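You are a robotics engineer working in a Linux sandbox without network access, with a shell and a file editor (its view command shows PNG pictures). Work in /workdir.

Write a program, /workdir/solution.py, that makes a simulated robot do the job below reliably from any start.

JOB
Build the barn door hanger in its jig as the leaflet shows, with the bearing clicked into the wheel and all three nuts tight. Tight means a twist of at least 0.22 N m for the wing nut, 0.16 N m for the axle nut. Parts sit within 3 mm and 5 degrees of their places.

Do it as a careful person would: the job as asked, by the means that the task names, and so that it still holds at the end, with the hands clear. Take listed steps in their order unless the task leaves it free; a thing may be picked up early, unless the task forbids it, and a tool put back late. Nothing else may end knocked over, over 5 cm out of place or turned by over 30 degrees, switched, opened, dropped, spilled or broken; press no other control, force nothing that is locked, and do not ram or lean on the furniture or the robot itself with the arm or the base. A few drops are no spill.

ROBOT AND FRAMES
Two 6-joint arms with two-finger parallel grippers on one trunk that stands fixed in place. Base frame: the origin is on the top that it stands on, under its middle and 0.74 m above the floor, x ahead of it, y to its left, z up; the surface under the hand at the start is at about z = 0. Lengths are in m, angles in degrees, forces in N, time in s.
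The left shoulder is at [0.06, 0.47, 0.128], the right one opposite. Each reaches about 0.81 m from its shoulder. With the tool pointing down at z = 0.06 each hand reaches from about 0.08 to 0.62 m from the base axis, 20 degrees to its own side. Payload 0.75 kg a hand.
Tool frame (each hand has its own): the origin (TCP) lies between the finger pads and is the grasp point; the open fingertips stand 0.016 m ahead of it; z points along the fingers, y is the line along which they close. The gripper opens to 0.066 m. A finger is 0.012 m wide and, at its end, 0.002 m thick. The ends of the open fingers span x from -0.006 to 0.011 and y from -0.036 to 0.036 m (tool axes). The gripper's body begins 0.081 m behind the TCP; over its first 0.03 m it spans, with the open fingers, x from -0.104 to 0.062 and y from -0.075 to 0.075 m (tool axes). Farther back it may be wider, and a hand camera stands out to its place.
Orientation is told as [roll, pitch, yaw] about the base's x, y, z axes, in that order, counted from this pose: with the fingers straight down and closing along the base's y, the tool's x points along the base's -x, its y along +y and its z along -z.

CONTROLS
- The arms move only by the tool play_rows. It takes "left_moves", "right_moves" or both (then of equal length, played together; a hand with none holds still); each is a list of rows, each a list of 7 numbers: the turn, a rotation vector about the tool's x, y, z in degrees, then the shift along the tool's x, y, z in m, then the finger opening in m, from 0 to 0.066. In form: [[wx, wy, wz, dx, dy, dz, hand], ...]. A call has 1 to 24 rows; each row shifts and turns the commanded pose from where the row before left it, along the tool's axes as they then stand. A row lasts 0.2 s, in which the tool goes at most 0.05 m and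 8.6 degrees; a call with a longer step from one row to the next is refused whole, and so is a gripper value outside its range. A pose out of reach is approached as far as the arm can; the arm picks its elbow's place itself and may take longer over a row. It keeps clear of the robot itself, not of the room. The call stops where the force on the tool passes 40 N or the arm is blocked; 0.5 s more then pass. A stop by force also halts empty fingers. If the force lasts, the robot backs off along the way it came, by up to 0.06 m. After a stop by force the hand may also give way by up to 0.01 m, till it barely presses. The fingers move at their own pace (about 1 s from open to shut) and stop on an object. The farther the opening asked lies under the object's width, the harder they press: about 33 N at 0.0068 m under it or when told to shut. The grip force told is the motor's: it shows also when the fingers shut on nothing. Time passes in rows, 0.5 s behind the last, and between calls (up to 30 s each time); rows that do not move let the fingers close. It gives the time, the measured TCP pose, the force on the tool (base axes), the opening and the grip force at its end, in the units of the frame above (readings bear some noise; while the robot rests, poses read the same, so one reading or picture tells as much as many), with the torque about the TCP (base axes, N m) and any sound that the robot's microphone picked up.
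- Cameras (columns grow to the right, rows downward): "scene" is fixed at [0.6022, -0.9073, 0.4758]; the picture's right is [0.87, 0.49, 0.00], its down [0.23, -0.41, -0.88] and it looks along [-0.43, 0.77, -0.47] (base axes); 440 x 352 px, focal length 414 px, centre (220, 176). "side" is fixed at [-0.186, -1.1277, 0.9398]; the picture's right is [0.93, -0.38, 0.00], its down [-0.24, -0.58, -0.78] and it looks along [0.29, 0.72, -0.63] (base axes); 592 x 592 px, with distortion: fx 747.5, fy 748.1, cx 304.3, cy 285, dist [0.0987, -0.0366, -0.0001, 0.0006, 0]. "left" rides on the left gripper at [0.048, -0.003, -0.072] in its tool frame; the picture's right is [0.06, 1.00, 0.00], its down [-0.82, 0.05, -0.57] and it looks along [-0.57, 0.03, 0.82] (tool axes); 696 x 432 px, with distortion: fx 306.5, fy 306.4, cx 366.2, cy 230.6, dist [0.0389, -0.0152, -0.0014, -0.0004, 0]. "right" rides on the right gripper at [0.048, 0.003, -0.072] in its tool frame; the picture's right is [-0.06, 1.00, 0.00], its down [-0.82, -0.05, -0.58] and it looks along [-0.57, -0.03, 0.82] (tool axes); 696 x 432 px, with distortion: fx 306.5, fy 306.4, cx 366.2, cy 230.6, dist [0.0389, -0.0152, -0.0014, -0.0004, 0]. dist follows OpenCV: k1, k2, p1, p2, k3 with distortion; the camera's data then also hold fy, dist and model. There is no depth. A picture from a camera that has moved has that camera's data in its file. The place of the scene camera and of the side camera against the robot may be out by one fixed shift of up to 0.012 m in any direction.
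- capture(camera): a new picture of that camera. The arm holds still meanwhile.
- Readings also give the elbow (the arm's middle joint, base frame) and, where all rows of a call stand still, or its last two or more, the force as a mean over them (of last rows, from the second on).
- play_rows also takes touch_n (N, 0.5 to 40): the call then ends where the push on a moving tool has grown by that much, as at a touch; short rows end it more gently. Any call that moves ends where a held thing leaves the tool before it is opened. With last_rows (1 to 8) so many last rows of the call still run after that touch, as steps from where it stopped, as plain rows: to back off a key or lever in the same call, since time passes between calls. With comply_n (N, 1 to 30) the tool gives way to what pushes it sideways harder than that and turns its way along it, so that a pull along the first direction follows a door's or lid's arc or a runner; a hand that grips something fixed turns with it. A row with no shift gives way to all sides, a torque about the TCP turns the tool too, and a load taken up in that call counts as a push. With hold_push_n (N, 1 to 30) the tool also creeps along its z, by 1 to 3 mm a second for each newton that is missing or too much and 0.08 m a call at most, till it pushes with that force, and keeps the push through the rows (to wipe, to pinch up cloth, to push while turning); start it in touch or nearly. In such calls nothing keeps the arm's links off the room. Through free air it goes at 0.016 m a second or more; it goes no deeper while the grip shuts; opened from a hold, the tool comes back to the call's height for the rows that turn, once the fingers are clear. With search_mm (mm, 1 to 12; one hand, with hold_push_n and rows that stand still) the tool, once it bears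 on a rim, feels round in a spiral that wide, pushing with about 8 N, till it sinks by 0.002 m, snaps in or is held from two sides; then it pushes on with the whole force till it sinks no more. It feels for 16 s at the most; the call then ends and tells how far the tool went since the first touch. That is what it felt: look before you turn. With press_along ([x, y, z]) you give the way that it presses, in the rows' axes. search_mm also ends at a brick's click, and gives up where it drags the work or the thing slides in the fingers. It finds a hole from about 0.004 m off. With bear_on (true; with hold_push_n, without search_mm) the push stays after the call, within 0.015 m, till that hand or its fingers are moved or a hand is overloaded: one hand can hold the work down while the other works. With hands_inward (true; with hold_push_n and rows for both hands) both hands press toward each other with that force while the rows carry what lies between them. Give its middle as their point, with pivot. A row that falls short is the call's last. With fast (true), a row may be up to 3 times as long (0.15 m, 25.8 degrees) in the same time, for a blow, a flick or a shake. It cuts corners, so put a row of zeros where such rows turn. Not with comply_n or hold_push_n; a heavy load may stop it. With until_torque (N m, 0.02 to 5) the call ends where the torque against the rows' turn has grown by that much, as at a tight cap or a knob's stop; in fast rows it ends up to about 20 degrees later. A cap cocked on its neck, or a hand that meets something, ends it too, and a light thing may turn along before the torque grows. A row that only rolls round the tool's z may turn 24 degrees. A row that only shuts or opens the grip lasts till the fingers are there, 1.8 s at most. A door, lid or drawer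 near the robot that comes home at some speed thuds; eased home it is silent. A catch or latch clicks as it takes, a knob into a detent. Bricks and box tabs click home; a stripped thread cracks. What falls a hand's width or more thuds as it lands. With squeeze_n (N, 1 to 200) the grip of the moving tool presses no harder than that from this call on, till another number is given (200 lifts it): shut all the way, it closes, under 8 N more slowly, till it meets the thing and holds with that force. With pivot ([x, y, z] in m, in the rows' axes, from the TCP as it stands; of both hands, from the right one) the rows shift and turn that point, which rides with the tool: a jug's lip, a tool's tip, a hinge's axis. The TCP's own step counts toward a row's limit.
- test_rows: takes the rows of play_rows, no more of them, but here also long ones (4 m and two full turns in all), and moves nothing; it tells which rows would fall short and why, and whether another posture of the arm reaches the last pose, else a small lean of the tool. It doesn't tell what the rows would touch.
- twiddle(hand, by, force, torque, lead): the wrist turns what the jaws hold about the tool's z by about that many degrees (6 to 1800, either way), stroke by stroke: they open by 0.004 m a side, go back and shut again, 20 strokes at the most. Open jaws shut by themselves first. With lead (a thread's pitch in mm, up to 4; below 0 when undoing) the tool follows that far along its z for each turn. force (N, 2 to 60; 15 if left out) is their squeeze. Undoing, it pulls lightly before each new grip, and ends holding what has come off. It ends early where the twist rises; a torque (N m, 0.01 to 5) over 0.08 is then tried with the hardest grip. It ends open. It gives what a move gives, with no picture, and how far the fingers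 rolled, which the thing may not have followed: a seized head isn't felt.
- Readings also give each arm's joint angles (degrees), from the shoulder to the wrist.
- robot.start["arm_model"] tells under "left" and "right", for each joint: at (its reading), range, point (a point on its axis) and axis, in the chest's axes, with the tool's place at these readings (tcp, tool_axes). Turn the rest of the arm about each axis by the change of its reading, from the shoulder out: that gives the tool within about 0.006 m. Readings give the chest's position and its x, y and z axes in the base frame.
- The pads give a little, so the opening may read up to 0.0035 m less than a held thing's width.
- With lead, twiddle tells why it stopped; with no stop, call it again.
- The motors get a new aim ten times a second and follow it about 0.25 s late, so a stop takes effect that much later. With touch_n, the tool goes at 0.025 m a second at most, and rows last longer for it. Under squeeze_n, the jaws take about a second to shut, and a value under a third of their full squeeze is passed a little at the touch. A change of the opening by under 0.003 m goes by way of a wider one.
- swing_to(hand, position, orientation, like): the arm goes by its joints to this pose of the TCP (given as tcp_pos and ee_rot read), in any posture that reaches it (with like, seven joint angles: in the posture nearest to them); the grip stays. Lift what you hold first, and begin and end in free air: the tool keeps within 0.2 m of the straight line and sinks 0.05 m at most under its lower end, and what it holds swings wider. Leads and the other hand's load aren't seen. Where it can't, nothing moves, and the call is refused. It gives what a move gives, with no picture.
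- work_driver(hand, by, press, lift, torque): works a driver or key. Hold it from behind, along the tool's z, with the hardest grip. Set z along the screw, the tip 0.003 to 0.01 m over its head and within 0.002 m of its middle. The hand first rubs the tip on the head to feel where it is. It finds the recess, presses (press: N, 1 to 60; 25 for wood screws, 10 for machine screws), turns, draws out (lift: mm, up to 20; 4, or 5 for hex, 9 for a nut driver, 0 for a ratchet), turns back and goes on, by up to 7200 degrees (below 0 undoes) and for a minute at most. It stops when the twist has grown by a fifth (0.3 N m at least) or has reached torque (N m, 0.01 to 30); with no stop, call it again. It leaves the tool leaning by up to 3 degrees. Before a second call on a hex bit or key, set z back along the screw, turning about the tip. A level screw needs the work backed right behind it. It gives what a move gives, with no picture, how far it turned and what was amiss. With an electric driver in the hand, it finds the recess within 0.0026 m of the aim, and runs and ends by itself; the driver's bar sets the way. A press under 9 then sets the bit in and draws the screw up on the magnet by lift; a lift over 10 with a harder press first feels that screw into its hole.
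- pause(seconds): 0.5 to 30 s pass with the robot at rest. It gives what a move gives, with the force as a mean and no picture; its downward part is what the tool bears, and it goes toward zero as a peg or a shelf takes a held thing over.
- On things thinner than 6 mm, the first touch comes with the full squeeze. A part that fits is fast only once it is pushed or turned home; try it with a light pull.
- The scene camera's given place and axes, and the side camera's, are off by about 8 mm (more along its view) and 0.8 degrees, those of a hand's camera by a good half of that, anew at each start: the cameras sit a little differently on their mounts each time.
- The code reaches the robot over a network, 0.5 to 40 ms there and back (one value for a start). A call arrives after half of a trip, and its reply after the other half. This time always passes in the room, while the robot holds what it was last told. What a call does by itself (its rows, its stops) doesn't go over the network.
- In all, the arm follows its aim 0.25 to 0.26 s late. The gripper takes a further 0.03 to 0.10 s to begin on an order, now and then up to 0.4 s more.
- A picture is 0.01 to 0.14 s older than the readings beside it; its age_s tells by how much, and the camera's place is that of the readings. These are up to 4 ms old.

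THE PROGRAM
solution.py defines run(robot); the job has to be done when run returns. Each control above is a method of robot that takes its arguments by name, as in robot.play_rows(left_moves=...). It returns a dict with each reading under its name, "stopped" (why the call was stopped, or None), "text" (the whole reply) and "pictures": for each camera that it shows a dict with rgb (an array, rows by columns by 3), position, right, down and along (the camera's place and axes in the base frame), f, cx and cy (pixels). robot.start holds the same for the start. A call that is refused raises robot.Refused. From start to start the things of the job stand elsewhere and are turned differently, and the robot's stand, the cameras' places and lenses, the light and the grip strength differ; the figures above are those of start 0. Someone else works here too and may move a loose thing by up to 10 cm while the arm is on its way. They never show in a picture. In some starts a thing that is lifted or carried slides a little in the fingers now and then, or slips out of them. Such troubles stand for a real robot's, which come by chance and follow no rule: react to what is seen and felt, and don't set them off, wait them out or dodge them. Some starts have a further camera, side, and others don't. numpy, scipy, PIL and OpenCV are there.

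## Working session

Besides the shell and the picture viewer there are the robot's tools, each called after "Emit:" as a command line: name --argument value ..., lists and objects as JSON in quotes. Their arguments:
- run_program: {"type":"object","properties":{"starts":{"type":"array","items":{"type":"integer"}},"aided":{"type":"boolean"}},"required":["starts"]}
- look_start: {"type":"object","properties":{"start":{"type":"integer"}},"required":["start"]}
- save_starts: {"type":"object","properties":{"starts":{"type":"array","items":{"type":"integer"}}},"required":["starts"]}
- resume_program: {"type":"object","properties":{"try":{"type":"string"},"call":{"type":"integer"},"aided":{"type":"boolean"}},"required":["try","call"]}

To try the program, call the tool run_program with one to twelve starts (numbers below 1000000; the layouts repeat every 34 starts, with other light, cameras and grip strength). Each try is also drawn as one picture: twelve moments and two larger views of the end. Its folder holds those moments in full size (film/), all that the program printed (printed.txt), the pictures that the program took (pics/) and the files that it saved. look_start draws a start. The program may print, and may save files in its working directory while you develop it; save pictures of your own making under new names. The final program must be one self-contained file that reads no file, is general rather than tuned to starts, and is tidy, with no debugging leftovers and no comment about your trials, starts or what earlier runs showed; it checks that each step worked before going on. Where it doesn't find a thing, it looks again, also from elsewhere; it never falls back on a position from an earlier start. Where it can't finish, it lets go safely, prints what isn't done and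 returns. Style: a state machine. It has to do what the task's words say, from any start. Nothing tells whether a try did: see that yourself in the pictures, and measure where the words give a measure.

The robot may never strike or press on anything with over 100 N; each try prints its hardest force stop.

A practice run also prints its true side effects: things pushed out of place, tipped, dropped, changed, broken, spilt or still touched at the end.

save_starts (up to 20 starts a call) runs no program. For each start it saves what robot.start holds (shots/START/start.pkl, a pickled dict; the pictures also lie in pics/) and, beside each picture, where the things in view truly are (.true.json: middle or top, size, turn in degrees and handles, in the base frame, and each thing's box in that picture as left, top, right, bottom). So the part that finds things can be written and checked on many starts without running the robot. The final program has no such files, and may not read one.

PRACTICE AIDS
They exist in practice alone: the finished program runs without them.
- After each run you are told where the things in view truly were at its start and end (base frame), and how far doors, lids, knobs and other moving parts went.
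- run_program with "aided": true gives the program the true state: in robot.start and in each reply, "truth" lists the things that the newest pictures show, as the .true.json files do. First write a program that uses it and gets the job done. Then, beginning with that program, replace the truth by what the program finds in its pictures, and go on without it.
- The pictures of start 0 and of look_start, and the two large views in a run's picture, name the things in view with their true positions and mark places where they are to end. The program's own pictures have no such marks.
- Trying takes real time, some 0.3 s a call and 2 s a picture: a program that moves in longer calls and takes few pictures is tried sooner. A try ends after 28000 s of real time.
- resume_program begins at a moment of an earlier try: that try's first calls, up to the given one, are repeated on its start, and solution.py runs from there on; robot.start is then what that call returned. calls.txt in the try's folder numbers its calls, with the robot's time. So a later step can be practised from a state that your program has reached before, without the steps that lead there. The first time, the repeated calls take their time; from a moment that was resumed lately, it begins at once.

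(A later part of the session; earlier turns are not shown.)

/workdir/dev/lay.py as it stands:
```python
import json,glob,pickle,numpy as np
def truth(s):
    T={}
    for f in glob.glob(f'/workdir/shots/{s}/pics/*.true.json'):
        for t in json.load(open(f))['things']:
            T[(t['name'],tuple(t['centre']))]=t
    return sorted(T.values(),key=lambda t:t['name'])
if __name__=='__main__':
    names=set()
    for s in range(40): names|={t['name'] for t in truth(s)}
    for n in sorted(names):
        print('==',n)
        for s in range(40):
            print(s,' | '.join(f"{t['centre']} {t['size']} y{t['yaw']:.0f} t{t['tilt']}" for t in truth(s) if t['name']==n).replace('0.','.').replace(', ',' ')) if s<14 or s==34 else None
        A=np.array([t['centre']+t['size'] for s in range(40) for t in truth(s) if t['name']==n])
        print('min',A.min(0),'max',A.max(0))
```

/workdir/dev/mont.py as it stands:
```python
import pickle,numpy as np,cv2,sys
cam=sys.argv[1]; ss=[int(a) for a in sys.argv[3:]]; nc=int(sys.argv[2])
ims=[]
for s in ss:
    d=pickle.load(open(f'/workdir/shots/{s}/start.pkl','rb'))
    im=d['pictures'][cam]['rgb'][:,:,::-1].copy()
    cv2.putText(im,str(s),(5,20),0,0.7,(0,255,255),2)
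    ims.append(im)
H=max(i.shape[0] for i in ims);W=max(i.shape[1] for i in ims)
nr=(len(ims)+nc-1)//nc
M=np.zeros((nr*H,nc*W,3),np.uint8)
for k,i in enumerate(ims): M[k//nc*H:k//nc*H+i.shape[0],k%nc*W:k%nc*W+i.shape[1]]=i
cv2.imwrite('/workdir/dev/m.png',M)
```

View /workdir/dev/m.png

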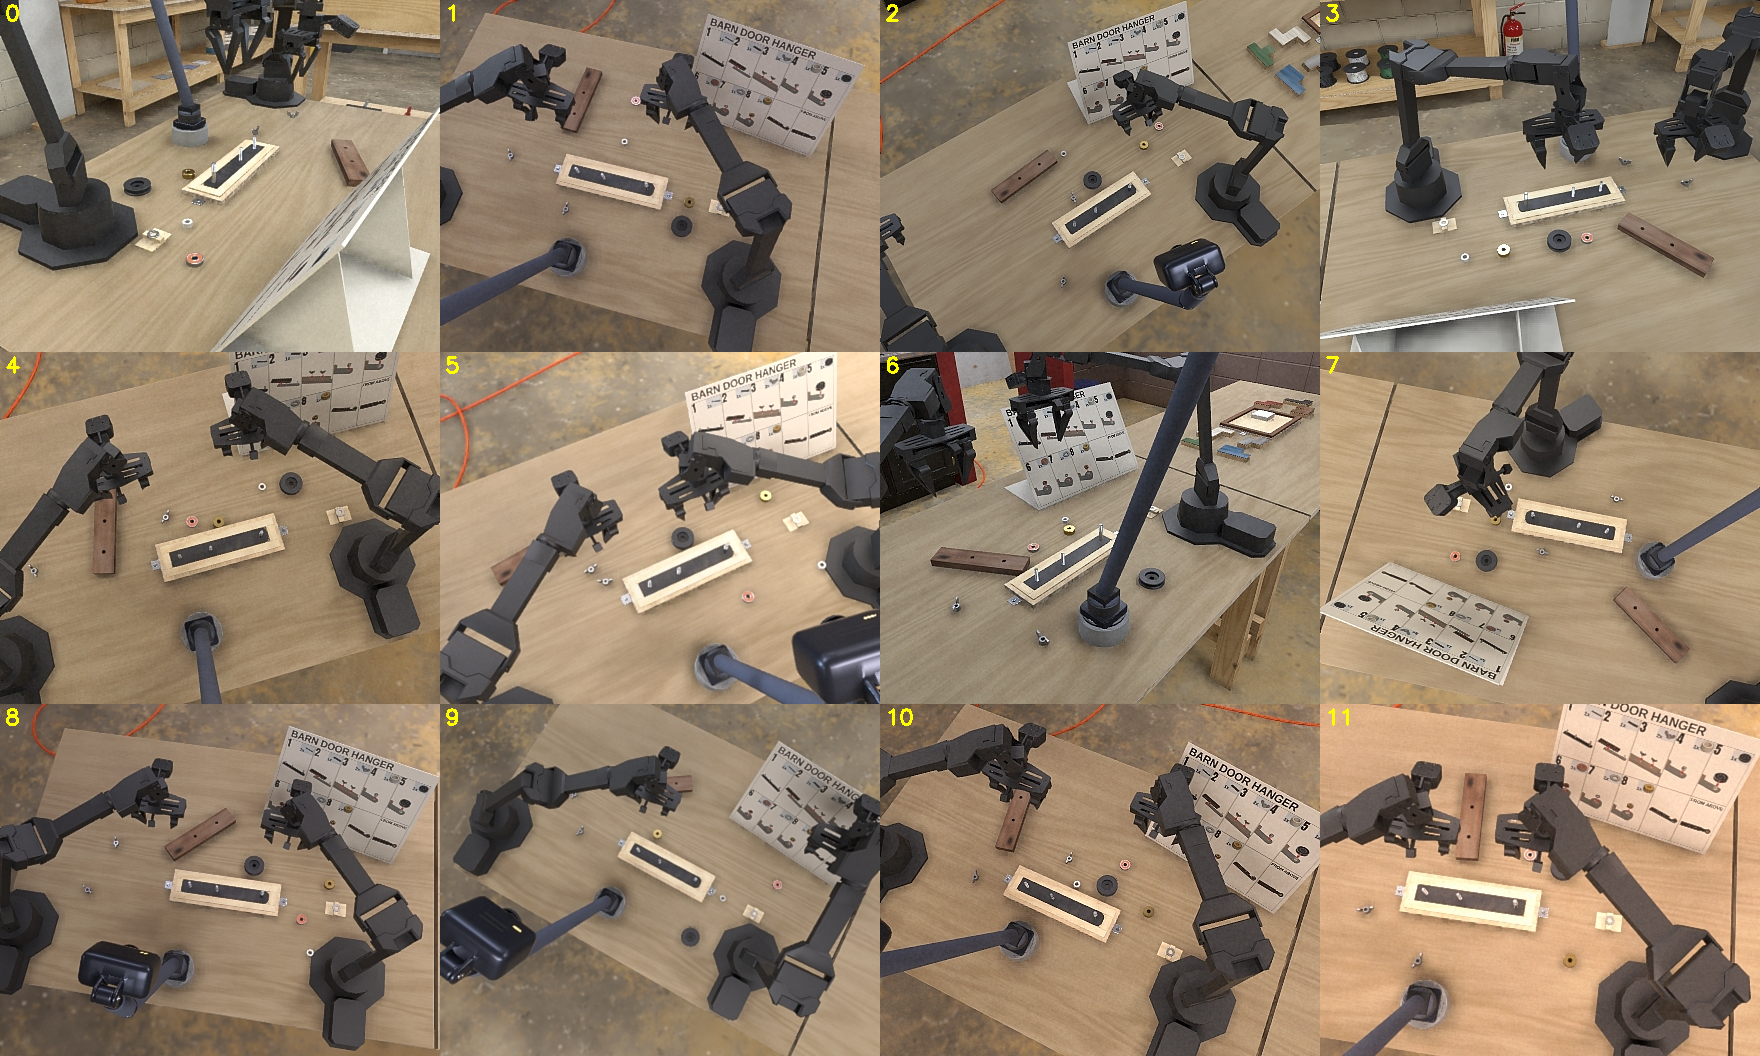

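```bash
cd /workdir && python3 dev/mont.py scene 4 12 13 14 15 16 17 18 19 20 21 22 23; cp dev/m.png dev/m1.png;  python3 dev/mont.py scene 4 24 25 26 27 28 29 30 31 32 33 34 35
cat > dev/lay2.py <<'E'
from lay import truth
import pickle
for s in range(34):
    T=truth(s)
    o=[]
    for t in T:
        n=t['name']; c=t['centre']
        o.append(f"{ {'axle nut':'AN','ball bearing':'B','door stile':'ST','hanger strap':'STRAP','leaflet':'LF','roller wheel':'WH','spacer':'SP','washer':'WA','wing nut':'WN'}[n]}({c[0]*100:.0f},{c[1]*100:.0f}"+(f",{t['yaw']:.0f}" if n in('door stile','hanger strap','leaflet') else '')+')')
    d=pickle.load(open(f'/workdir/shots/{s}/start.pkl','rb'))
    print(s,' '.join(o),'side' if 'side' in d['pictures'] else '')
E
cd dev; python3 lay2.py
```

```text
0 AN(12,-18) B(29,-44) ST(43,7,115) STRAP(20,-10,-90) LF(52,-42,-96) WH(5,-29) SP(22,-35) WA(20,-42) WN(18,32) WN(14,14) side
1 AN(24,-29) B(53,-4) ST(49,13,177) STRAP(24,-5,-90) LF(60,-42,-99) WH(16,-28) SP(38,-5) WA(24,-38) WN(13,6) WN(25,27) side
2 AN(35,-35) B(38,-44) ST(48,4,-85) STRAP(24,-10,-90) LF(59,-46,-100) WH(34,-13) SP(48,-11) WA(24,-42) WN(33,-4) WN(12,13) side
3 AN(32,-29) B(33,-8) ST(40,9,-144) STRAP(20,-10,-90) LF(54,-43,-96) WH(32,-15) SP(31,-39) WA(20,-42) WN(22,26) WN(9,13) side
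4 AN(26,-12) B(28,-5) ST(32,18,166) STRAP(20,-10,-90) LF(52,-43,-91) WH(31,-33) SP(32,-25) WA(20,-43) WN(31,2) WN(26,37) side
5 AN(34,-34) B(12,-15) ST(46,28,-82) STRAP(24,-5,-90) LF(50,-40,-92) WH(33,-8) SP(11,-36) WA(24,-38) WN(35,17) WN(31,15) side
6 AN(30,-20) B(31,-8) ST(36,4,-148) STRAP(20,-10,-90) LF(52,-43,-95) WH(2,-18) SP(34,-22) WA(20,-42) WN(27,17) WN(6,11) side
7 AN(30,-35) B(46,-32) ST(11,13,-80) STRAP(14,-22,-45) LF(57,-18,-54) WH(39,-26) SP(22,-41) WA(37,-45) WN(24,-20) WN(-2,-20) side
8 AN(32,-40) B(20,-33) ST(42,0,-46) STRAP(24,-10,-90) LF(56,-40,-104) WH(34,-17) SP(10,-36) WA(24,-42) WN(35,26) WN(19,30) side
9 AN(28,-2) B(32,-45) ST(43,6,-57) STRAP(20,-10,-90) LF(52,-43,-97) WH(3,-28) WA(20,-42) WN(16,21) WN(27,30) side
10 AN(22,-28) B(32,-16) ST(33,20,13) STRAP(14,-5,-90) LF(50,-40,-100) WH(24,-14) SP(21,-6) WA(14,-38) WN(27,-1) WN(11,21) side
11 AN(14,-30) B(38,-17) ST(46,-1,-175) STRAP(24,-5,-90) LF(58,-40,-101) WH(36,-25) SP(47,-11) WA(25,-38) WN(9,4) WN(19,19) side
12 AN(45,-15) B(33,-36) ST(37,3,159) STRAP(20,-10,-90) LF(54,-46,-98) WH(30,-20) SP(7,-24) WA(20,-42) WN(30,17) WN(28,28) side
13 AN(14,17) B(8,12) ST(7,-22,87) WH(31,-34) SP(6,24) WA(-1,16) WN(50,-19) WN(42,0) side
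14 AN(4,-24) B(31,-3) ST(40,0,-84) STRAP(20,-10,-90) LF(52,-43,-99) WH(26,-29) SP(24,-36) WA(20,-42) WN(15,18) WN(37,25) side
15 AN(32,-34) B(37,-17) ST(36,11,90) STRAP(20,-10,-90) LF(53,-44,-99) WH(29,-26) SP(28,-3) WA(20,-42) WN(42,30) WN(9,5) side
16 AN(29,-24) B(39,-8) ST(38,10,180) STRAP(20,-10,-90) LF(52,-40,-91) WH(2,-20) SP(41,-16) WA(20,-42) WN(21,21) WN(32,-3) side
17 AN(45,-30) B(23,-54) ST(14,14,164) STRAP(14,-22,-45) LF(62,-23,-57) WH(28,-15) SP(48,-41) WA(37,-44) WN(14,-10) WN(-3,12) side
18 AN(42,-11) B(10,-21) ST(41,18,-145) STRAP(24,-10,-90) LF(60,-42,-101) WH(38,-29) SP(29,-38) WA(24,-42) WN(31,5) WN(5,20) side
19 AN(45,-54) B(23,-38) ST(29,2,107) STRAP(14,-22,-45) LF(60,-18,-55) WH(44,-31) SP(31,-50) WA(37,-44) WN(28,-21) WN(-7,-4) side
20 AN(36,-27) B(25,-45) ST(42,4,-124) STRAP(20,-10,-90) LF(54,-45,-98) WH(30,-17) SP(26,-27) WA(20,-42) WN(15,17) WN(22,21) side
21 AN(36,-20) B(31,-52) ST(35,12,164) STRAP(20,-10,-90) LF(52,-44,-96) WH(33,-6) SP(28,-25) WA(20,-42) WN(28,27) WN(22,32) side
22 AN(52,-39) B(27,-44) ST(23,-12,-48) STRAP(14,-22,-45) LF(64,-23,-53) WH(34,-26) SP(39,-21) WA(37,-44) WN(7,15) WN(22,7) side
23 AN(19,-33) B(28,-44) ST(39,3,-10) STRAP(20,-10,-90) LF(50,-43,-90) WH(30,-19) SP(26,-28) WA(19,-43) WN(41,18) WN(25,20) side
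24 AN(28,-48) B(31,-15) ST(15,26,92) STRAP(20,-10,-90) LF(53,-46,-101) WH(5,-33) SP(37,-46) WA(19,-42) WN(30,-10) WN(24,29) side
25 AN(28,-35) B(30,-25) ST(32,9,-85) STRAP(20,-10,-90) LF(54,-45,-102) WH(42,3) SP(31,-6) WA(20,-42) WN(29,32) WN(16,19) side
26 AN(-14,17) B(27,14) ST(13,-19,119) STRAP(15,0,135) WH(7,19) SP(-9,36) WA(-8,23) WN(41,-31) WN(37,-11) side
27 AN(36,-25) B(10,-8) ST(37,2,-139) STRAP(20,-10,-90) LF(54,-46,-98) WH(30,-15) SP(25,-40) WA(20,-42) WN(34,28) WN(23,20) side
28 AN(30,-36) B(28,-10) ST(30,6,-66) STRAP(14,-5,-90) LF(49,-40,-103) WH(24,-27) SP(8,-22) WA(14,-38) WN(27,33) WN(25,24) side
29 AN(-23,15) B(-1,30) ST(10,-24,17) STRAP(15,0,135) WH(14,20) SP(21,11) WA(-8,23) WN(30,-5) WN(34,-13) side
30 AN(10,-9) B(42,-36) ST(38,20,151) STRAP(24,-5,-90) LF(59,-42,-98) WH(39,-4) SP(14,-20) WA(24,-38) WN(12,21) WN(22,24) side
31 AN(28,-52) B(12,-27) ST(36,12,21) STRAP(20,-10,-90) LF(51,-42,-94) WH(29,-14) SP(29,-23) WA(20,-42) WN(20,23) WN(18,9) side
32 AN(20,-47) B(39,-18) ST(46,-1,159) STRAP(24,-5,-90) LF(59,-40,-100) WH(17,-27) SP(14,-9) WA(24,-38) WN(36,10) WN(35,17) side
33 AN(25,-28) B(47,-12) ST(33,21,-16) STRAP(24,-5,-90) LF(59,-39,-100) WH(21,-46) SP(33,-22) WA(25,-38) WN(14,20) WN(21,34) side
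```

View /workdir/dev/m1.png

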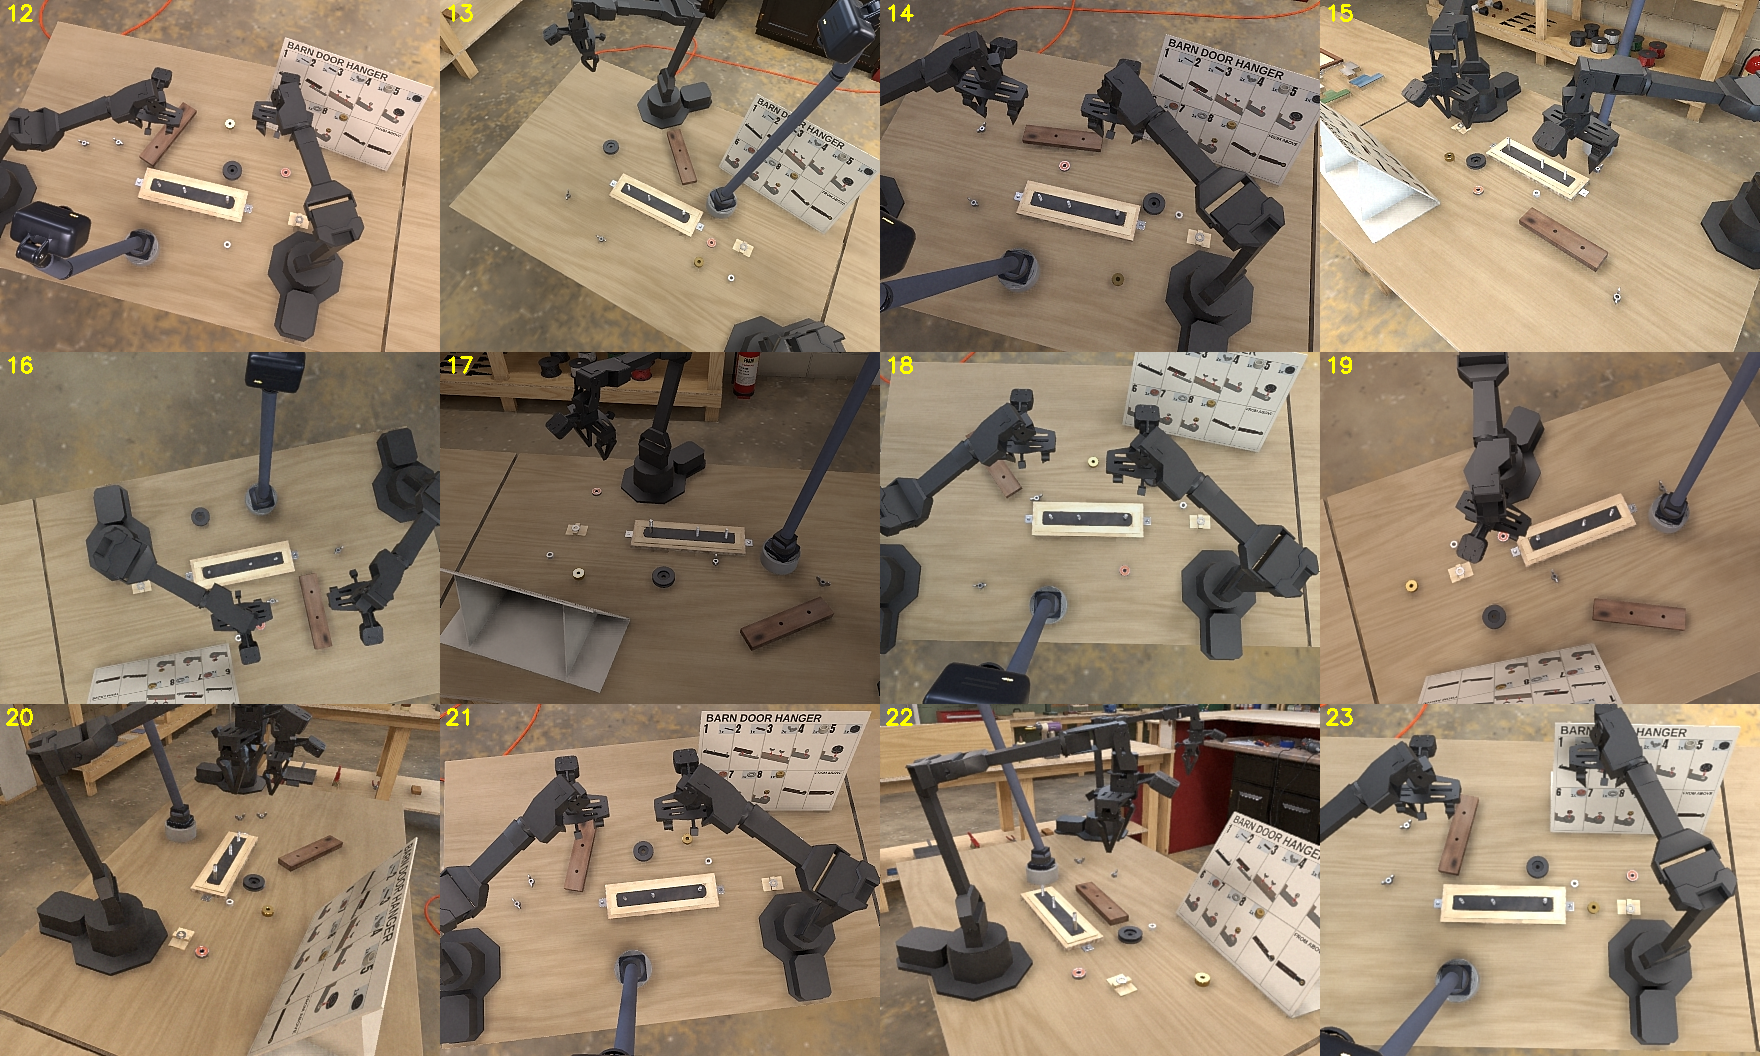

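View /workdir/dev/m.png

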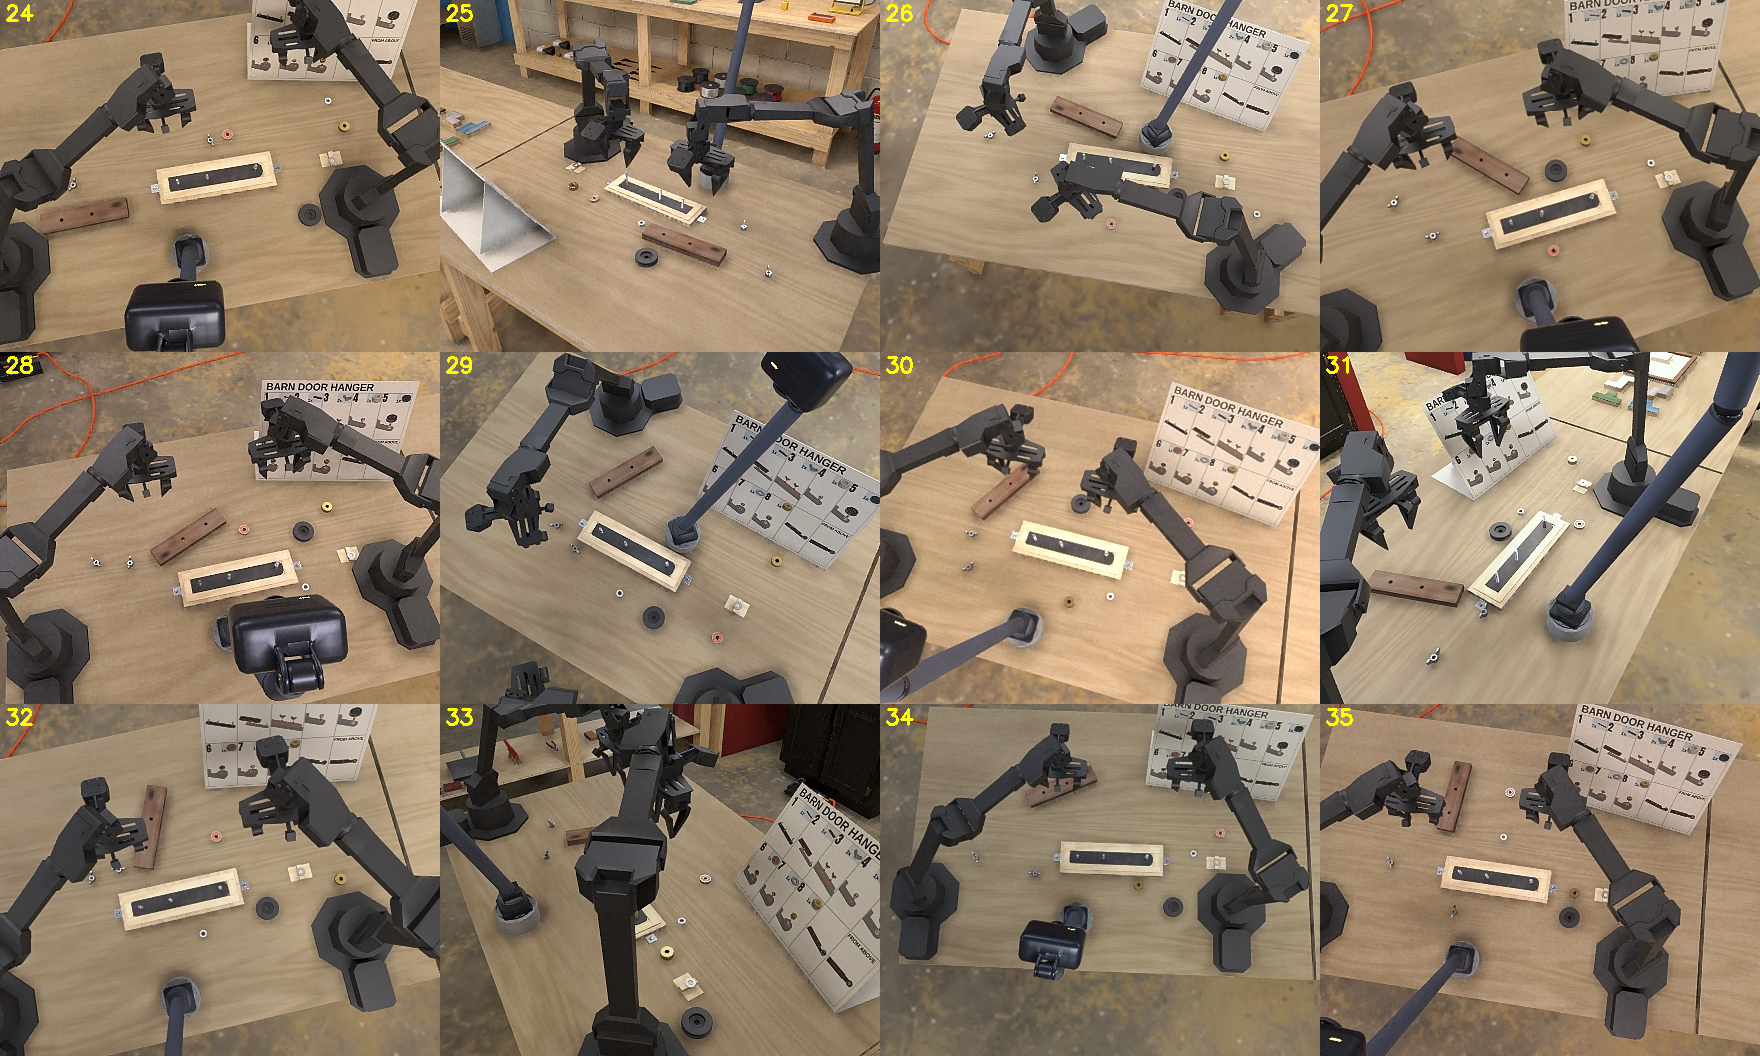

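```bash
cd /workdir && cat > dev/base0.py <<'E'
import numpy as np, pickle, time
from scipy.spatial.transform import Rotation as Rot
R0=np.diag([-1.,1,-1])
def rot(rpy): return Rot.from_euler('xyz',rpy,degrees=True).as_matrix()@R0
def rpy(R): return Rot.from_matrix(R@R0).as_euler('xyz',degrees=True)
class Arm:
    def __init__(s,robot,h):
        s.r=robot;s.h=h;s.last=robot.start
        s.p,s.R=s.pose(); s.g=0.066
    def pose(s): return np.array(s.last[s.h+'_tcp_pos']),rot(s.last[s.h+'_ee_rot'])
    def rows(s,p,R,step=0.04,turn=8):
        d=np.array(p)-s.p; w=Rot.from_matrix(s.R.T@R).as_rotvec(degrees=True)
        n=max(1,int(np.ceil(max(np.linalg.norm(d)/step,np.linalg.norm(w)/turn))))
        rows=[];Rc=s.R
        for i in range(n):
            rows.append([*(w/n),*(Rc.T@d/n),s.g]); Rc=Rc@Rot.from_rotvec(w/n,degrees=True).as_matrix()
        return [[float(x) for x in r] for r in rows]
    def play(s,rows,**k):
        s.last=s.r.play_rows(**{s.h+'_moves':rows},**k); return s.last
    def move(s,p,R=None,step=0.04,**k):
        R=s.R if R is None else R
        rows=s.rows(p,R,step)
        for i in range(0,len(rows),24): s.play(rows[i:i+24],**k)
        s.p=np.array(p,float);s.R=R
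        s.show('move')
    def show(s,t=''):
        L=s.last;h=s.h
        print(t,h,'t',L['clock'],'cmd',s.p.round(4),rpy(s.R).round(1),'meas',L[h+'_tcp_pos'],L[h+'_ee_rot'],'F',L[h+'_contact_force'],'T',L[h+'_wrist_torque'],'g',L[h+'_opening'],L[h+'_finger_force'],'stop',L['stopped'],list(L.get('pictures',{})))
E
cat dev/base0.py > solution.py; cat >> solution.py <<'E'
def run(robot):
    print([m for m in dir(robot) if not m.startswith('_')])
    a=Arm(robot,'right')
    for i in range(3):
        a.play([[0,0,0,0,0,0,0.066]]); a.show('zero')
    print(a.last['text']); print(list(a.last.keys()))
    for y in (-0.28,-0.41,-0.54):
        for x,z in ((0.42,0.25),(0.365,0.14)):
            a.move([x+(y+0.41)*0.1,y,z],rot([0,-25,0]))
            c=robot.capture(camera='right')
    print(c['text']); print(list(c.keys())); print(c.get('truth'))
    a.move([0.33,-0.4,0.25],rot([0,0,0]))
    for i in range(3):
        a.play([[0,0,0,0,0,0,0.066]]); a.show('zero')
    for ax in range(3):
        for sg in (1,-1):
            for i in range(6):
                d=np.zeros(3);d[ax]=sg*0.002
                a.move(a.p+d)
    print(robot.test_rows(right_moves=[[0,0,0,0,0,0.1,0.066],[0,0,170,0,0,0,0.066]]))
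    print(robot.pause(seconds=0.5)['text'])
E
```

```text
(no output)
```

Emit:
run_program --starts '[0]' --aided true

```text
start 0: the program ran to its end; ended at 41 s after 57 calls; force stops 0; side effects: none; picture: runs/004_start0/film.png
truly, at the start (base frame, m): door stile middle [0.427, 0.069, 0.01], turned 115.0 degrees; spacer middle [0.222, -0.354, 0.005], turned -58.0 degrees; roller wheel middle [0.051, -0.293, 0.008], turned -180.0 degrees; washer middle [0.195, -0.425, 0.015], turned -90.0 degrees; wing nut middle [0.184, 0.324, 0.01], turned 31.0 degrees; wing nut middle [0.139, 0.135, 0.01], turned -94.0 degrees; ball bearing middle [0.291, -0.438, 0.005], turned -31.0 degrees; axle nut middle [0.115, -0.185, 0.007], turned -89.0 degrees; hanger strap middle [0.195, -0.099, 0.039], turned -90.0 degrees; leaflet middle [0.52, -0.419, 0.133], turned -96.0 degrees
truly, at the end (base frame, m): door stile middle [0.427, 0.069, 0.01], turned 115.0 degrees; spacer middle [0.222, -0.354, 0.005], turned -58.0 degrees; roller wheel middle [0.051, -0.293, 0.008], turned -180.0 degrees; washer middle [0.195, -0.425, 0.015], turned -90.0 degrees; wing nut middle [0.184, 0.324, 0.01], turned 31.0 degrees; wing nut middle [0.139, 0.135, 0.01], turned -94.0 degrees; ball bearing middle [0.291, -0.438, 0.005], turned -31.0 degrees; axle nut middle [0.115, -0.185, 0.007], turned -89.0 degrees; leaflet middle [0.52, -0.419, 0.133], turned -96.0 degrees; hanger strap middle [0.195, -0.099, 0.039], turned -90.0 degrees
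 2: joint 6 at its end (1 is at the shoulder); short by 0.001 m and 9.0 degrees; another posture of the arm reaches the last pose)', 'right hand would fall short': 'row 2 (row 2: joint 6 at its end (1 is at the shoulder); short by 0.001 m and 9.0 degrees; another posture of the arm reaches the last pose)', 'truth': [{'name': 'door stile', 'centre': [0.427, 0.069, 0.01], 'size': [0.23, 0.054, 0.019], 'yaw': 115.0, 'tilt': 0, 'foot_top_z': [0.0, 0.019]}, {'name': 'spacer', 'centre': [0.222, -0.354, 0.005], 'size': [0.019, 0.018, 0.01], 'yaw': -58.0, 'tilt': 0, 'foot_top_z': [0.0, 0.01]}, {'name': 'roller wheel', 'centre': [0.051, -0.293, 0.008], 'size': [0.06, 0.06, 0.016], 'yaw': -180.0, 'tilt': 0, 'foot_top_z': [0.0, 0.016]}, {'name': 'washer', 'centre': [0.195, -0.425, 0.015], 'size': [0.023, 0.022, 0.003], 'yaw': -90.0, 'tilt': 0, 'foot_top_z': [0.013, 0.016]}, {'name': 'wing nut', 'centre': [0.184, 0.324, 0.01], 'size': [0.039, 0.016, 0.02], 'yaw': 31.0, 'tilt': 0, 'foot_top_z': [0.0, 0.02]}, {'name': 'wing nut', 'centre': [0.139, 0.135, 0.01], 'size': [0.039, 0.016, 0.02], 'yaw': -94.0, 'tilt': 0, 'foot_top_z': [0.0, 0.02]}, {'name': 'ball bearing', 'centre': [0.291, -0.438, 0.005], 'size': [0.03, 0.03, 0.009], 'yaw': -31.0, 'tilt': 0, 'foot_top_z': [0.0, 0.009]}, {'name': 'axle nut', 'centre': [0.115, -0.185, 0.007], 'size': [0.03, 0.029, 0.014], 'yaw': -89.0, 'tilt': 0, 'foot_top_z': [0.0, 0.014]}, {'name': 'leaflet', 'centre': [0.52, -0.419, 0.133], 'size': [0.42, 0.193, 0.265], 'yaw': -96.0, 'tilt': 0, 'foot_top_z': [0.0, 0.265]}, {'name': 'hanger strap', 'centre': [0.195, -0.099, 0.039], 'size': [0.258, 0.04, 0.053], 'yaw': -90.0, 'tilt': 0, 'foot_top_z': [0.012, 0.065]}], 'pictures': {}}
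clock: 41.0
left_tcp_pos: [0.2874, 0.0203, 0.2179]
left_ee_rot: [1.1, 0.5, -0.4]
left_contact_force: [-0.7, 0.7, -0.3]
left_mean force: [-0.51, 0.5, -0.26]
left_wrist_torque: [-0.02, -0.01, 0.0]
left_opening: 0.0659
left_finger_force: 0.0
left_joint angles: [63.2, 34.2, 0.0, 41.3, 0.0, 105.8, 62.7]
left_elbow: [0.1581, 0.275, 0.3431]
right_tcp_pos: [0.3311, -0.3988, 0.2499]
right_ee_rot: [0.1, 0.2, 0.1]
right_contact_force: [6.4, 3.1, 4.8]
right_mean force: [6.71, 2.21, 4.77]
right_wrist_torque: [-0.1, 0.09, -0.08]
right_opening: 0.0659
right_finger_force: 0.0
right_joint angles: [14.6, -14.7, 0.0, 101.5, 0.1, 93.4, 14.5]
right_elbow: [0.042, -0.4752, 0.4331]
chest position: [0.0001, -0.0001, 0.128]
chest axes: [[1.0, 0.0, 0.0], [0.0, 1.0, 0.0], [0.0, 0.0, 1.0]]
```

```bash
cd /workdir; ls runs/004_start0 runs/004_start0/pics | head -40; cut -c1-230 runs/004_start0/printed.txt | grep -v '^left\|^chest' | sed 's/move right//; s/stop None//' | head -90 | cut -c1-170; head -5 runs/004_start0/calls.txt | cut -c1-200
```

```text
runs/004_start0:
calls.txt
film
film.png
pics
printed.txt
solution.py

runs/004_start0/pics:
000_left.json
000_left.png
000_right.json
000_right.png
000_scene.json
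000_scene.png
000_side.json
000_side.png
005_right.json
005_right.png
007_right.json
007_right.png
010_right.json
010_right.png
012_right.json
012_right.png
014_right.json
014_right.png
016_right.json
016_right.png
['Refused', 'start']
zero right t 0.8 cmd [ 0.2948 -0.2974  0.3093] [-0.7  0.9  0.1] meas [0.295, -0.2974, 0.3093] [-0.7, 0.9, 0.1] F [-0.3, -1.1, -1.0] T [0.06, 0.03, 0.05] g 0.0659 0.1  []
zero right t 1.5 cmd [ 0.2948 -0.2974  0.3093] [-0.7  0.9  0.1] meas [0.295, -0.2974, 0.3093] [-0.7, 0.9, 0.1] F [-0.1, -0.3, -0.5] T [0.06, 0.01, 0.06] g 0.0659 0.0  []
zero right t 2.2 cmd [ 0.2948 -0.2974  0.3093] [-0.7  0.9  0.1] meas [0.295, -0.2974, 0.3093] [-0.7, 0.9, 0.1] F [0.9, -0.5, -2.1] T [0.08, -0.02, 0.04] g 0.0659 0.0  []
clock: 2.2
right_tcp_pos: [0.295, -0.2974, 0.3093]
right_ee_rot: [-0.7, 0.9, 0.1]
right_contact_force: [0.9, -0.5, -2.1]
right_mean force: [-0.41, -0.66, -0.91]
right_wrist_torque: [0.08, -0.02, 0.04]
right_opening: 0.0659
right_finger_force: 0.0
right_joint angles: [36.4, -10.2, 0.0, 85.8, -0.1, 105.6, 36.2]
right_elbow: [0.064, -0.4669, 0.4339]
right joints allow a turn about the tool's z of: [130.0, -210.0]
['stopped', 'text', 'clock', 'left_tcp_pos', 'left_ee_rot', 'left_contact_force', 'left_mean force', 'left_wrist_torque', 'left_opening', 'left_finger_force', 'left_joint
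 t 3.5 cmd [ 0.433 -0.28   0.25 ] [  0. -25.   0.] meas [0.4307, -0.2771, 0.2536] [0.3, -24.9, 0.3] F [1.6, 0.8, 5.1] T [0.01, 0.08, 0.1] g 0.0659 0.0  []
 t 4.8 cmd [ 0.378 -0.28   0.14 ] [  0. -25.   0.] meas [0.3786, -0.2802, 0.1392] [-0.4, -24.4, 0.0] F [7.3, 5.2, 0.8] T [-0.04, 0.11, 0.03] g 0.0659 0.1  []
 t 6.4 cmd [ 0.42 -0.41  0.25] [  0. -25.   0.] meas [0.4167, -0.4075, 0.2411] [-0.1, -23.7, -0.1] F [-0.5, -0.1, -5.9] T [0.0, -0.12, -0.07] g 0.0659 0.1  []
 t 7.7 cmd [ 0.365 -0.41   0.14 ] [  0. -25.   0.] meas [0.3657, -0.4085, 0.142] [0.2, -24.5, -0.2] F [8.9, 1.6, 1.7] T [0.01, 0.1, 0.1] g 0.0659 0.0  []
 t 9.2 cmd [ 0.407 -0.54   0.25 ] [  0. -25.   0.] meas [0.4036, -0.5372, 0.2458] [0.7, -24.4, -0.5] F [-6.6, 2.9, -5.5] T [-0.06, -0.02, -0.14] g 0.0659 0.0  []
 t 10.6 cmd [ 0.352 -0.54   0.14 ] [  0. -25.   0.] meas [0.3545, -0.5383, 0.1382] [0.9, -24.5, -0.2] F [8.7, -1.4, 1.5] T [0.01, 0.1, -0.07] g 0.0659 0.0  []
taken
['stopped', 'text', 'taken', 'truth', 'pictures']
[{'name': 'door stile', 'centre': [0.427, 0.069, 0.01], 'size': [0.23, 0.054, 0.019], 'yaw': 115.0, 'tilt': 0, 'foot_top_z': [0.0, 0.019]}, {'name': 'spacer', 'centre': [
 t 12.1 cmd [ 0.33 -0.4   0.25] [0. 0. 0.] meas [0.3253, -0.4031, 0.2467] [-0.1, 0.0, 0.2] F [-6.7, -2.8, -5.7] T [-0.02, -0.02, 0.13] g 0.0659 0.0  []
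zero right t 12.8 cmd [ 0.33 -0.4   0.25] [0. 0. 0.] meas [0.3249, -0.403, 0.2472] [-0.1, 0.2, 0.1] F [-6.0, -2.6, -6.1] T [-0.01, -0.12, 0.12] g 0.0659 0.0  []
zero right t 13.5 cmd [ 0.33 -0.4   0.25] [0. 0. 0.] meas [0.325, -0.4029, 0.2473] [-0.1, 0.2, 0.1] F [-6.6, -2.7, -5.9] T [-0.01, -0.06, 0.11] g 0.0659 0.1  []
zero right t 14.2 cmd [ 0.33 -0.4   0.25] [0. 0. 0.] meas [0.3251, -0.4029, 0.2474] [-0.1, 0.2, 0.1] F [-6.1, -3.2, -4.6] T [-0.01, -0.11, 0.1] g 0.0659 0.0  []
 t 15.0 cmd [ 0.332 -0.4    0.25 ] [0. 0. 0.] meas [0.3277, -0.4018, 0.2479] [0.0, 0.4, 0.1] F [-6.1, -2.7, -5.8] T [-0.06, -0.14, 0.05] g 0.0659 0.0  []
 t 15.7 cmd [ 0.334 -0.4    0.25 ] [0. 0. 0.] meas [0.3291, -0.4014, 0.2476] [-0.1, 0.5, 0.1] F [-7.5, -1.5, -5.4] T [-0.09, 0.01, -0.05] g 0.0659 0.1  []
 t 16.4 cmd [ 0.336 -0.4    0.25 ] [0. 0. 0.] meas [0.3312, -0.4008, 0.2479] [0.0, 0.5, 0.1] F [-6.7, -0.7, -6.6] T [-0.08, -0.03, -0.06] g 0.0659 0.1  []
 t 17.1 cmd [ 0.338 -0.4    0.25 ] [0. 0. 0.] meas [0.3336, -0.4003, 0.2471] [-0.1, 0.6, 0.1] F [-7.6, -1.3, -5.6] T [-0.11, 0.11, -0.03] g 0.0659 0.1  []
 t 17.8 cmd [ 0.34 -0.4   0.25] [0. 0. 0.] meas [0.3353, -0.3998, 0.2477] [-0.1, 0.6, 0.1] F [-8.2, -1.1, -5.2] T [-0.09, 0.04, -0.11] g 0.0659 0.2  []
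 t 18.6 cmd [ 0.342 -0.4    0.25 ] [0. 0. 0.] meas [0.3378, -0.3998, 0.2472] [-0.1, 0.6, 0.1] F [-7.7, -0.8, -6.2] T [-0.1, 0.11, -0.09] g 0.0659 0.1  []
 t 19.3 cmd [ 0.34 -0.4   0.25] [0. 0. 0.] meas [0.3379, -0.3998, 0.2473] [-0.1, 0.6, 0.1] F [-2.9, -0.2, -2.5] T [-0.06, -0.04, -0.11] g 0.0659 0.1  []
 t 20.0 cmd [ 0.338 -0.4    0.25 ] [0. 0. 0.] meas [0.338, -0.3998, 0.2474] [-0.1, 0.6, 0.1] F [0.5, 1.2, -1.9] T [-0.03, -0.06, 0.0] g 0.0659 0.0  []
 t 20.7 cmd [ 0.336 -0.4    0.25 ] [0. 0. 0.] meas [0.3376, -0.3998, 0.248] [0.0, 0.5, 0.1] F [6.2, 1.3, 2.1] T [-0.03, -0.1, 0.0] g 0.0659 0.0  []
 t 21.4 cmd [ 0.334 -0.4    0.25 ] [0. 0. 0.] meas [0.3366, -0.4004, 0.2492] [0.0, 0.3, 0.1] F [8.4, 1.2, 4.5] T [-0.05, -0.01, 0.03] g 0.0659 0.1  []
 t 22.1 cmd [ 0.332 -0.4    0.25 ] [0. 0. 0.] meas [0.3342, -0.4004, 0.2494] [0.0, 0.3, 0.1] F [8.2, 0.1, 4.7] T [-0.08, -0.02, 0.07] g 0.0659 0.0  []
 t 22.8 cmd [ 0.33 -0.4   0.25] [0. 0. 0.] meas [0.3323, -0.4008, 0.2491] [0.0, 0.2, 0.1] F [8.7, 1.4, 4.0] T [-0.08, -0.04, 0.13] g 0.0659 0.1  []
 t 23.6 cmd [ 0.33  -0.398  0.25 ] [0. 0. 0.] meas [0.3317, -0.399, 0.2495] [0.0, 0.2, 0.2] F [6.6, 1.1, 3.3] T [-0.06, -0.04, 0.14] g 0.0659 0.1  []
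 t 24.3 cmd [ 0.33  -0.396  0.25 ] [0. 0. 0.] meas [0.3313, -0.3967, 0.2493] [0.0, 0.3, 0.2] F [3.1, 0.4, 2.3] T [-0.03, -0.03, 0.11] g 0.0659 0.1  []
 t 25.0 cmd [ 0.33  -0.394  0.25 ] [0. 0. 0.] meas [0.3306, -0.3951, 0.2493] [0.0, 0.3, 0.1] F [1.5, -2.8, 0.7] T [-0.07, -0.01, 0.1] g 0.0659 0.0  []
 t 25.7 cmd [ 0.33  -0.392  0.25 ] [0. 0. 0.] meas [0.3299, -0.3925, 0.2491] [0.0, 0.3, 0.2] F [0.4, -1.4, 0.5] T [-0.05, 0.03, 0.12] g 0.0659 0.1  []
 t 26.4 cmd [ 0.33 -0.39  0.25] [0. 0. 0.] meas [0.3294, -0.3911, 0.2493] [0.0, 0.3, 0.2] F [-0.4, -1.9, -2.7] T [-0.03, -0.14, 0.11] g 0.0659 0.1  []
 t 27.1 cmd [ 0.33  -0.388  0.25 ] [0. 0. 0.] meas [0.3289, -0.3894, 0.2494] [0.0, 0.3, 0.2] F [-3.5, -3.6, -2.8] T [-0.04, -0.11, 0.1] g 0.0659 0.1  []
 t 27.9 cmd [ 0.33 -0.39  0.25] [0. 0. 0.] meas [0.3289, -0.3893, 0.2494] [0.0, 0.3, 0.2] F [1.2, -0.1, 0.2] T [-0.11, 0.1, 0.0] g 0.0659 0.1  []
 t 28.6 cmd [ 0.33  -0.392  0.25 ] [0. 0. 0.] meas [0.3292, -0.3904, 0.2493] [0.0, 0.3, 0.1] F [2.8, 2.1, 2.9] T [-0.07, 0.06, -0.12] g 0.0659 0.0  []
 t 29.3 cmd [ 0.33  -0.394  0.25 ] [0. 0. 0.] meas [0.3297, -0.3923, 0.2492] [0.0, 0.3, 0.1] F [1.5, 1.9, 1.6] T [-0.02, 0.08, -0.14] g 0.0659 0.1  []
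 t 30.0 cmd [ 0.33  -0.396  0.25 ] [0. 0. 0.] meas [0.3305, -0.3944, 0.2494] [0.0, 0.3, 0.1] F [3.7, 3.0, 2.7] T [-0.09, 0.07, -0.15] g 0.0659 0.0  []
 t 30.7 cmd [ 0.33  -0.398  0.25 ] [0. 0. 0.] meas [0.3308, -0.3964, 0.2492] [0.0, 0.3, 0.1] F [3.3, 3.1, 3.0] T [-0.05, 0.06, -0.13] g 0.0659 0.1  []
 t 31.4 cmd [ 0.33 -0.4   0.25] [0. 0. 0.] meas [0.3311, -0.3979, 0.2492] [0.0, 0.3, 0.2] F [5.4, 3.8, 2.8] T [-0.07, 0.04, -0.13] g 0.0659 0.2  []
 t 32.1 cmd [ 0.33  -0.4    0.252] [0. 0. 0.] meas [0.3305, -0.3989, 0.2491] [0.0, 0.5, 0.1] F [3.0, 1.8, -0.7] T [-0.03, -0.1, -0.04] g 0.0659 0.1  []
 t 32.9 cmd [ 0.33  -0.4    0.254] [0. 0. 0.] meas [0.3293, -0.399, 0.2493] [-0.1, 0.8, 0.1] F [-0.5, 1.3, -3.5] T [-0.05, -0.12, -0.13] g 0.0659 0.1  []
 t 33.6 cmd [ 0.33  -0.4    0.256] [0. 0. 0.] meas [0.3286, -0.3992, 0.2507] [-0.2, 1.0, 0.1] F [-2.0, 0.8, -5.1] T [-0.01, -0.11, -0.09] g 0.0659 0.1  []
 t 34.3 cmd [ 0.33  -0.4    0.258] [0. 0. 0.] meas [0.3287, -0.3993, 0.2529] [-0.1, 1.0, 0.1] F [-2.9, 0.3, -5.6] T [-0.04, -0.1, -0.07] g 0.0659 0.0  []
 t 35.0 cmd [ 0.33 -0.4   0.26] [0. 0. 0.] meas [0.3289, -0.399, 0.2556] [-0.1, 0.9, 0.1] F [-2.5, 0.0, -5.5] T [-0.02, -0.16, -0.06] g 0.0659 0.0  []
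 t 35.7 cmd [ 0.33  -0.4    0.262] [0. 0. 0.] meas [0.3283, -0.3993, 0.2578] [-0.1, 1.0, 0.1] F [-3.6, 0.7, -5.8] T [-0.01, -0.09, -0.07] g 0.0659 0.1  []
 t 36.5 cmd [ 0.33 -0.4   0.26] [0. 0. 0.] meas [0.3293, -0.3991, 0.2579] [-0.1, 0.7, 0.1] F [0.8, 1.7, -0.5] T [-0.05, 0.11, -0.11] g 0.0659 0.0  []
 t 37.2 cmd [ 0.33  -0.4    0.258] [0. 0. 0.] meas [0.3302, -0.3988, 0.2577] [0.0, 0.4, 0.1] F [3.8, 2.5, 1.6] T [-0.04, 0.12, -0.07] g 0.0659 0.1  []
 t 37.9 cmd [ 0.33  -0.4    0.256] [0. 0. 0.] meas [0.3308, -0.3986, 0.2569] [0.1, 0.2, 0.1] F [6.9, 1.4, 5.7] T [-0.12, 0.15, -0.03] g 0.0659 0.1  []
 t 38.6 cmd [ 0.33  -0.4    0.254] [0. 0. 0.] meas [0.331, -0.3985, 0.2548] [0.1, 0.2, 0.1] F [6.6, 2.1, 4.4] T [-0.08, 0.11, -0.08] g 0.0659 0.0  []
 t 39.3 cmd [ 0.33  -0.4    0.252] [0. 0. 0.] meas [0.3312, -0.3987, 0.2525] [0.1, 0.2, 0.1] F [6.8, 2.4, 5.0] T [-0.1, 0.09, -0.06] g 0.0659 0.0  []
 t 40.0 cmd [ 0.33 -0.4   0.25] [0. 0. 0.] meas [0.3312, -0.3988, 0.2501] [0.1, 0.2, 0.1] F [7.3, 2.7, 4.5] T [-0.08, 0.14, -0.08] g 0.0659 0.0  []
{'stopped': None, 'text': 'right hand would fall short: row 2 (row 2: joint 6 at its end (1 is at the shoulder); short by 0.001 m and 9.0 degrees; another posture of the 
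clock: 41.0
right_tcp_pos: [0.3311, -0.3988, 0.2499]
right_ee_rot: [0.1, 0.2, 0.1]
right_contact_force: [6.4, 3.1, 4.8]
right_mean force: [6.71, 2.21, 4.77]
right_wrist_torque: [-0.1, 0.09, -0.08]
right_opening: 0.0659
right_finger_force: 0.0
right_joint angles: [14.6, -14.7, 0.0, 101.5, 0.1, 93.4, 14.5]
right_elbow: [0.042, -0.4752, 0.4331]
1 0.8 s play_rows
2 1.5 s play_rows
3 2.2 s play_rows
4 3.5 s play_rows
5 3.5 s capture
```

```bash
cd /workdir && cat > dev/tile.py <<'E'
import numpy as np,cv2,sys
# tile.py ncols scale files...   (file may have :x0,y0,x1,y1 crop and trailing r = rotate 180)
nc=int(sys.argv[1]); sc=float(sys.argv[2]); ims=[]
for a in sys.argv[3:]:
    f,*o=a.split(':'); im=cv2.imread(f)
    for x in o:
        if x=='r': im=im[::-1,::-1]
        else:
            x0,y0,x1,y1=map(int,x.split(',')); im=im[y0:y1,x0:x1]
    im=cv2.resize(im,None,fx=sc,fy=sc,interpolation=cv2.INTER_CUBIC if sc>1 else cv2.INTER_AREA)
    cv2.putText(im,f.split('/')[-1][:-4],(3,12),0,0.4,(0,255,255),1)
    ims.append(im)
H=max(i.shape[0] for i in ims);W=max(i.shape[1] for i in ims)
nr=(len(ims)+nc-1)//nc
M=np.zeros((nr*H,nc*W,3),np.uint8)
for k,i in enumerate(ims): M[k//nc*H:k//nc*H+i.shape[0],k%nc*W:k%nc*W+i.shape[1]]=i
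cv2.imwrite('/workdir/dev/m.png',M)
E
cd runs/004_start0/pics; python3 /workdir/dev/tile.py 3 0.95 005_right.png:r 010_right.png:r 014_right.png:r 007_right.png:r 012_right.png:r 016_right.png:r
```

```text
(no output)
```

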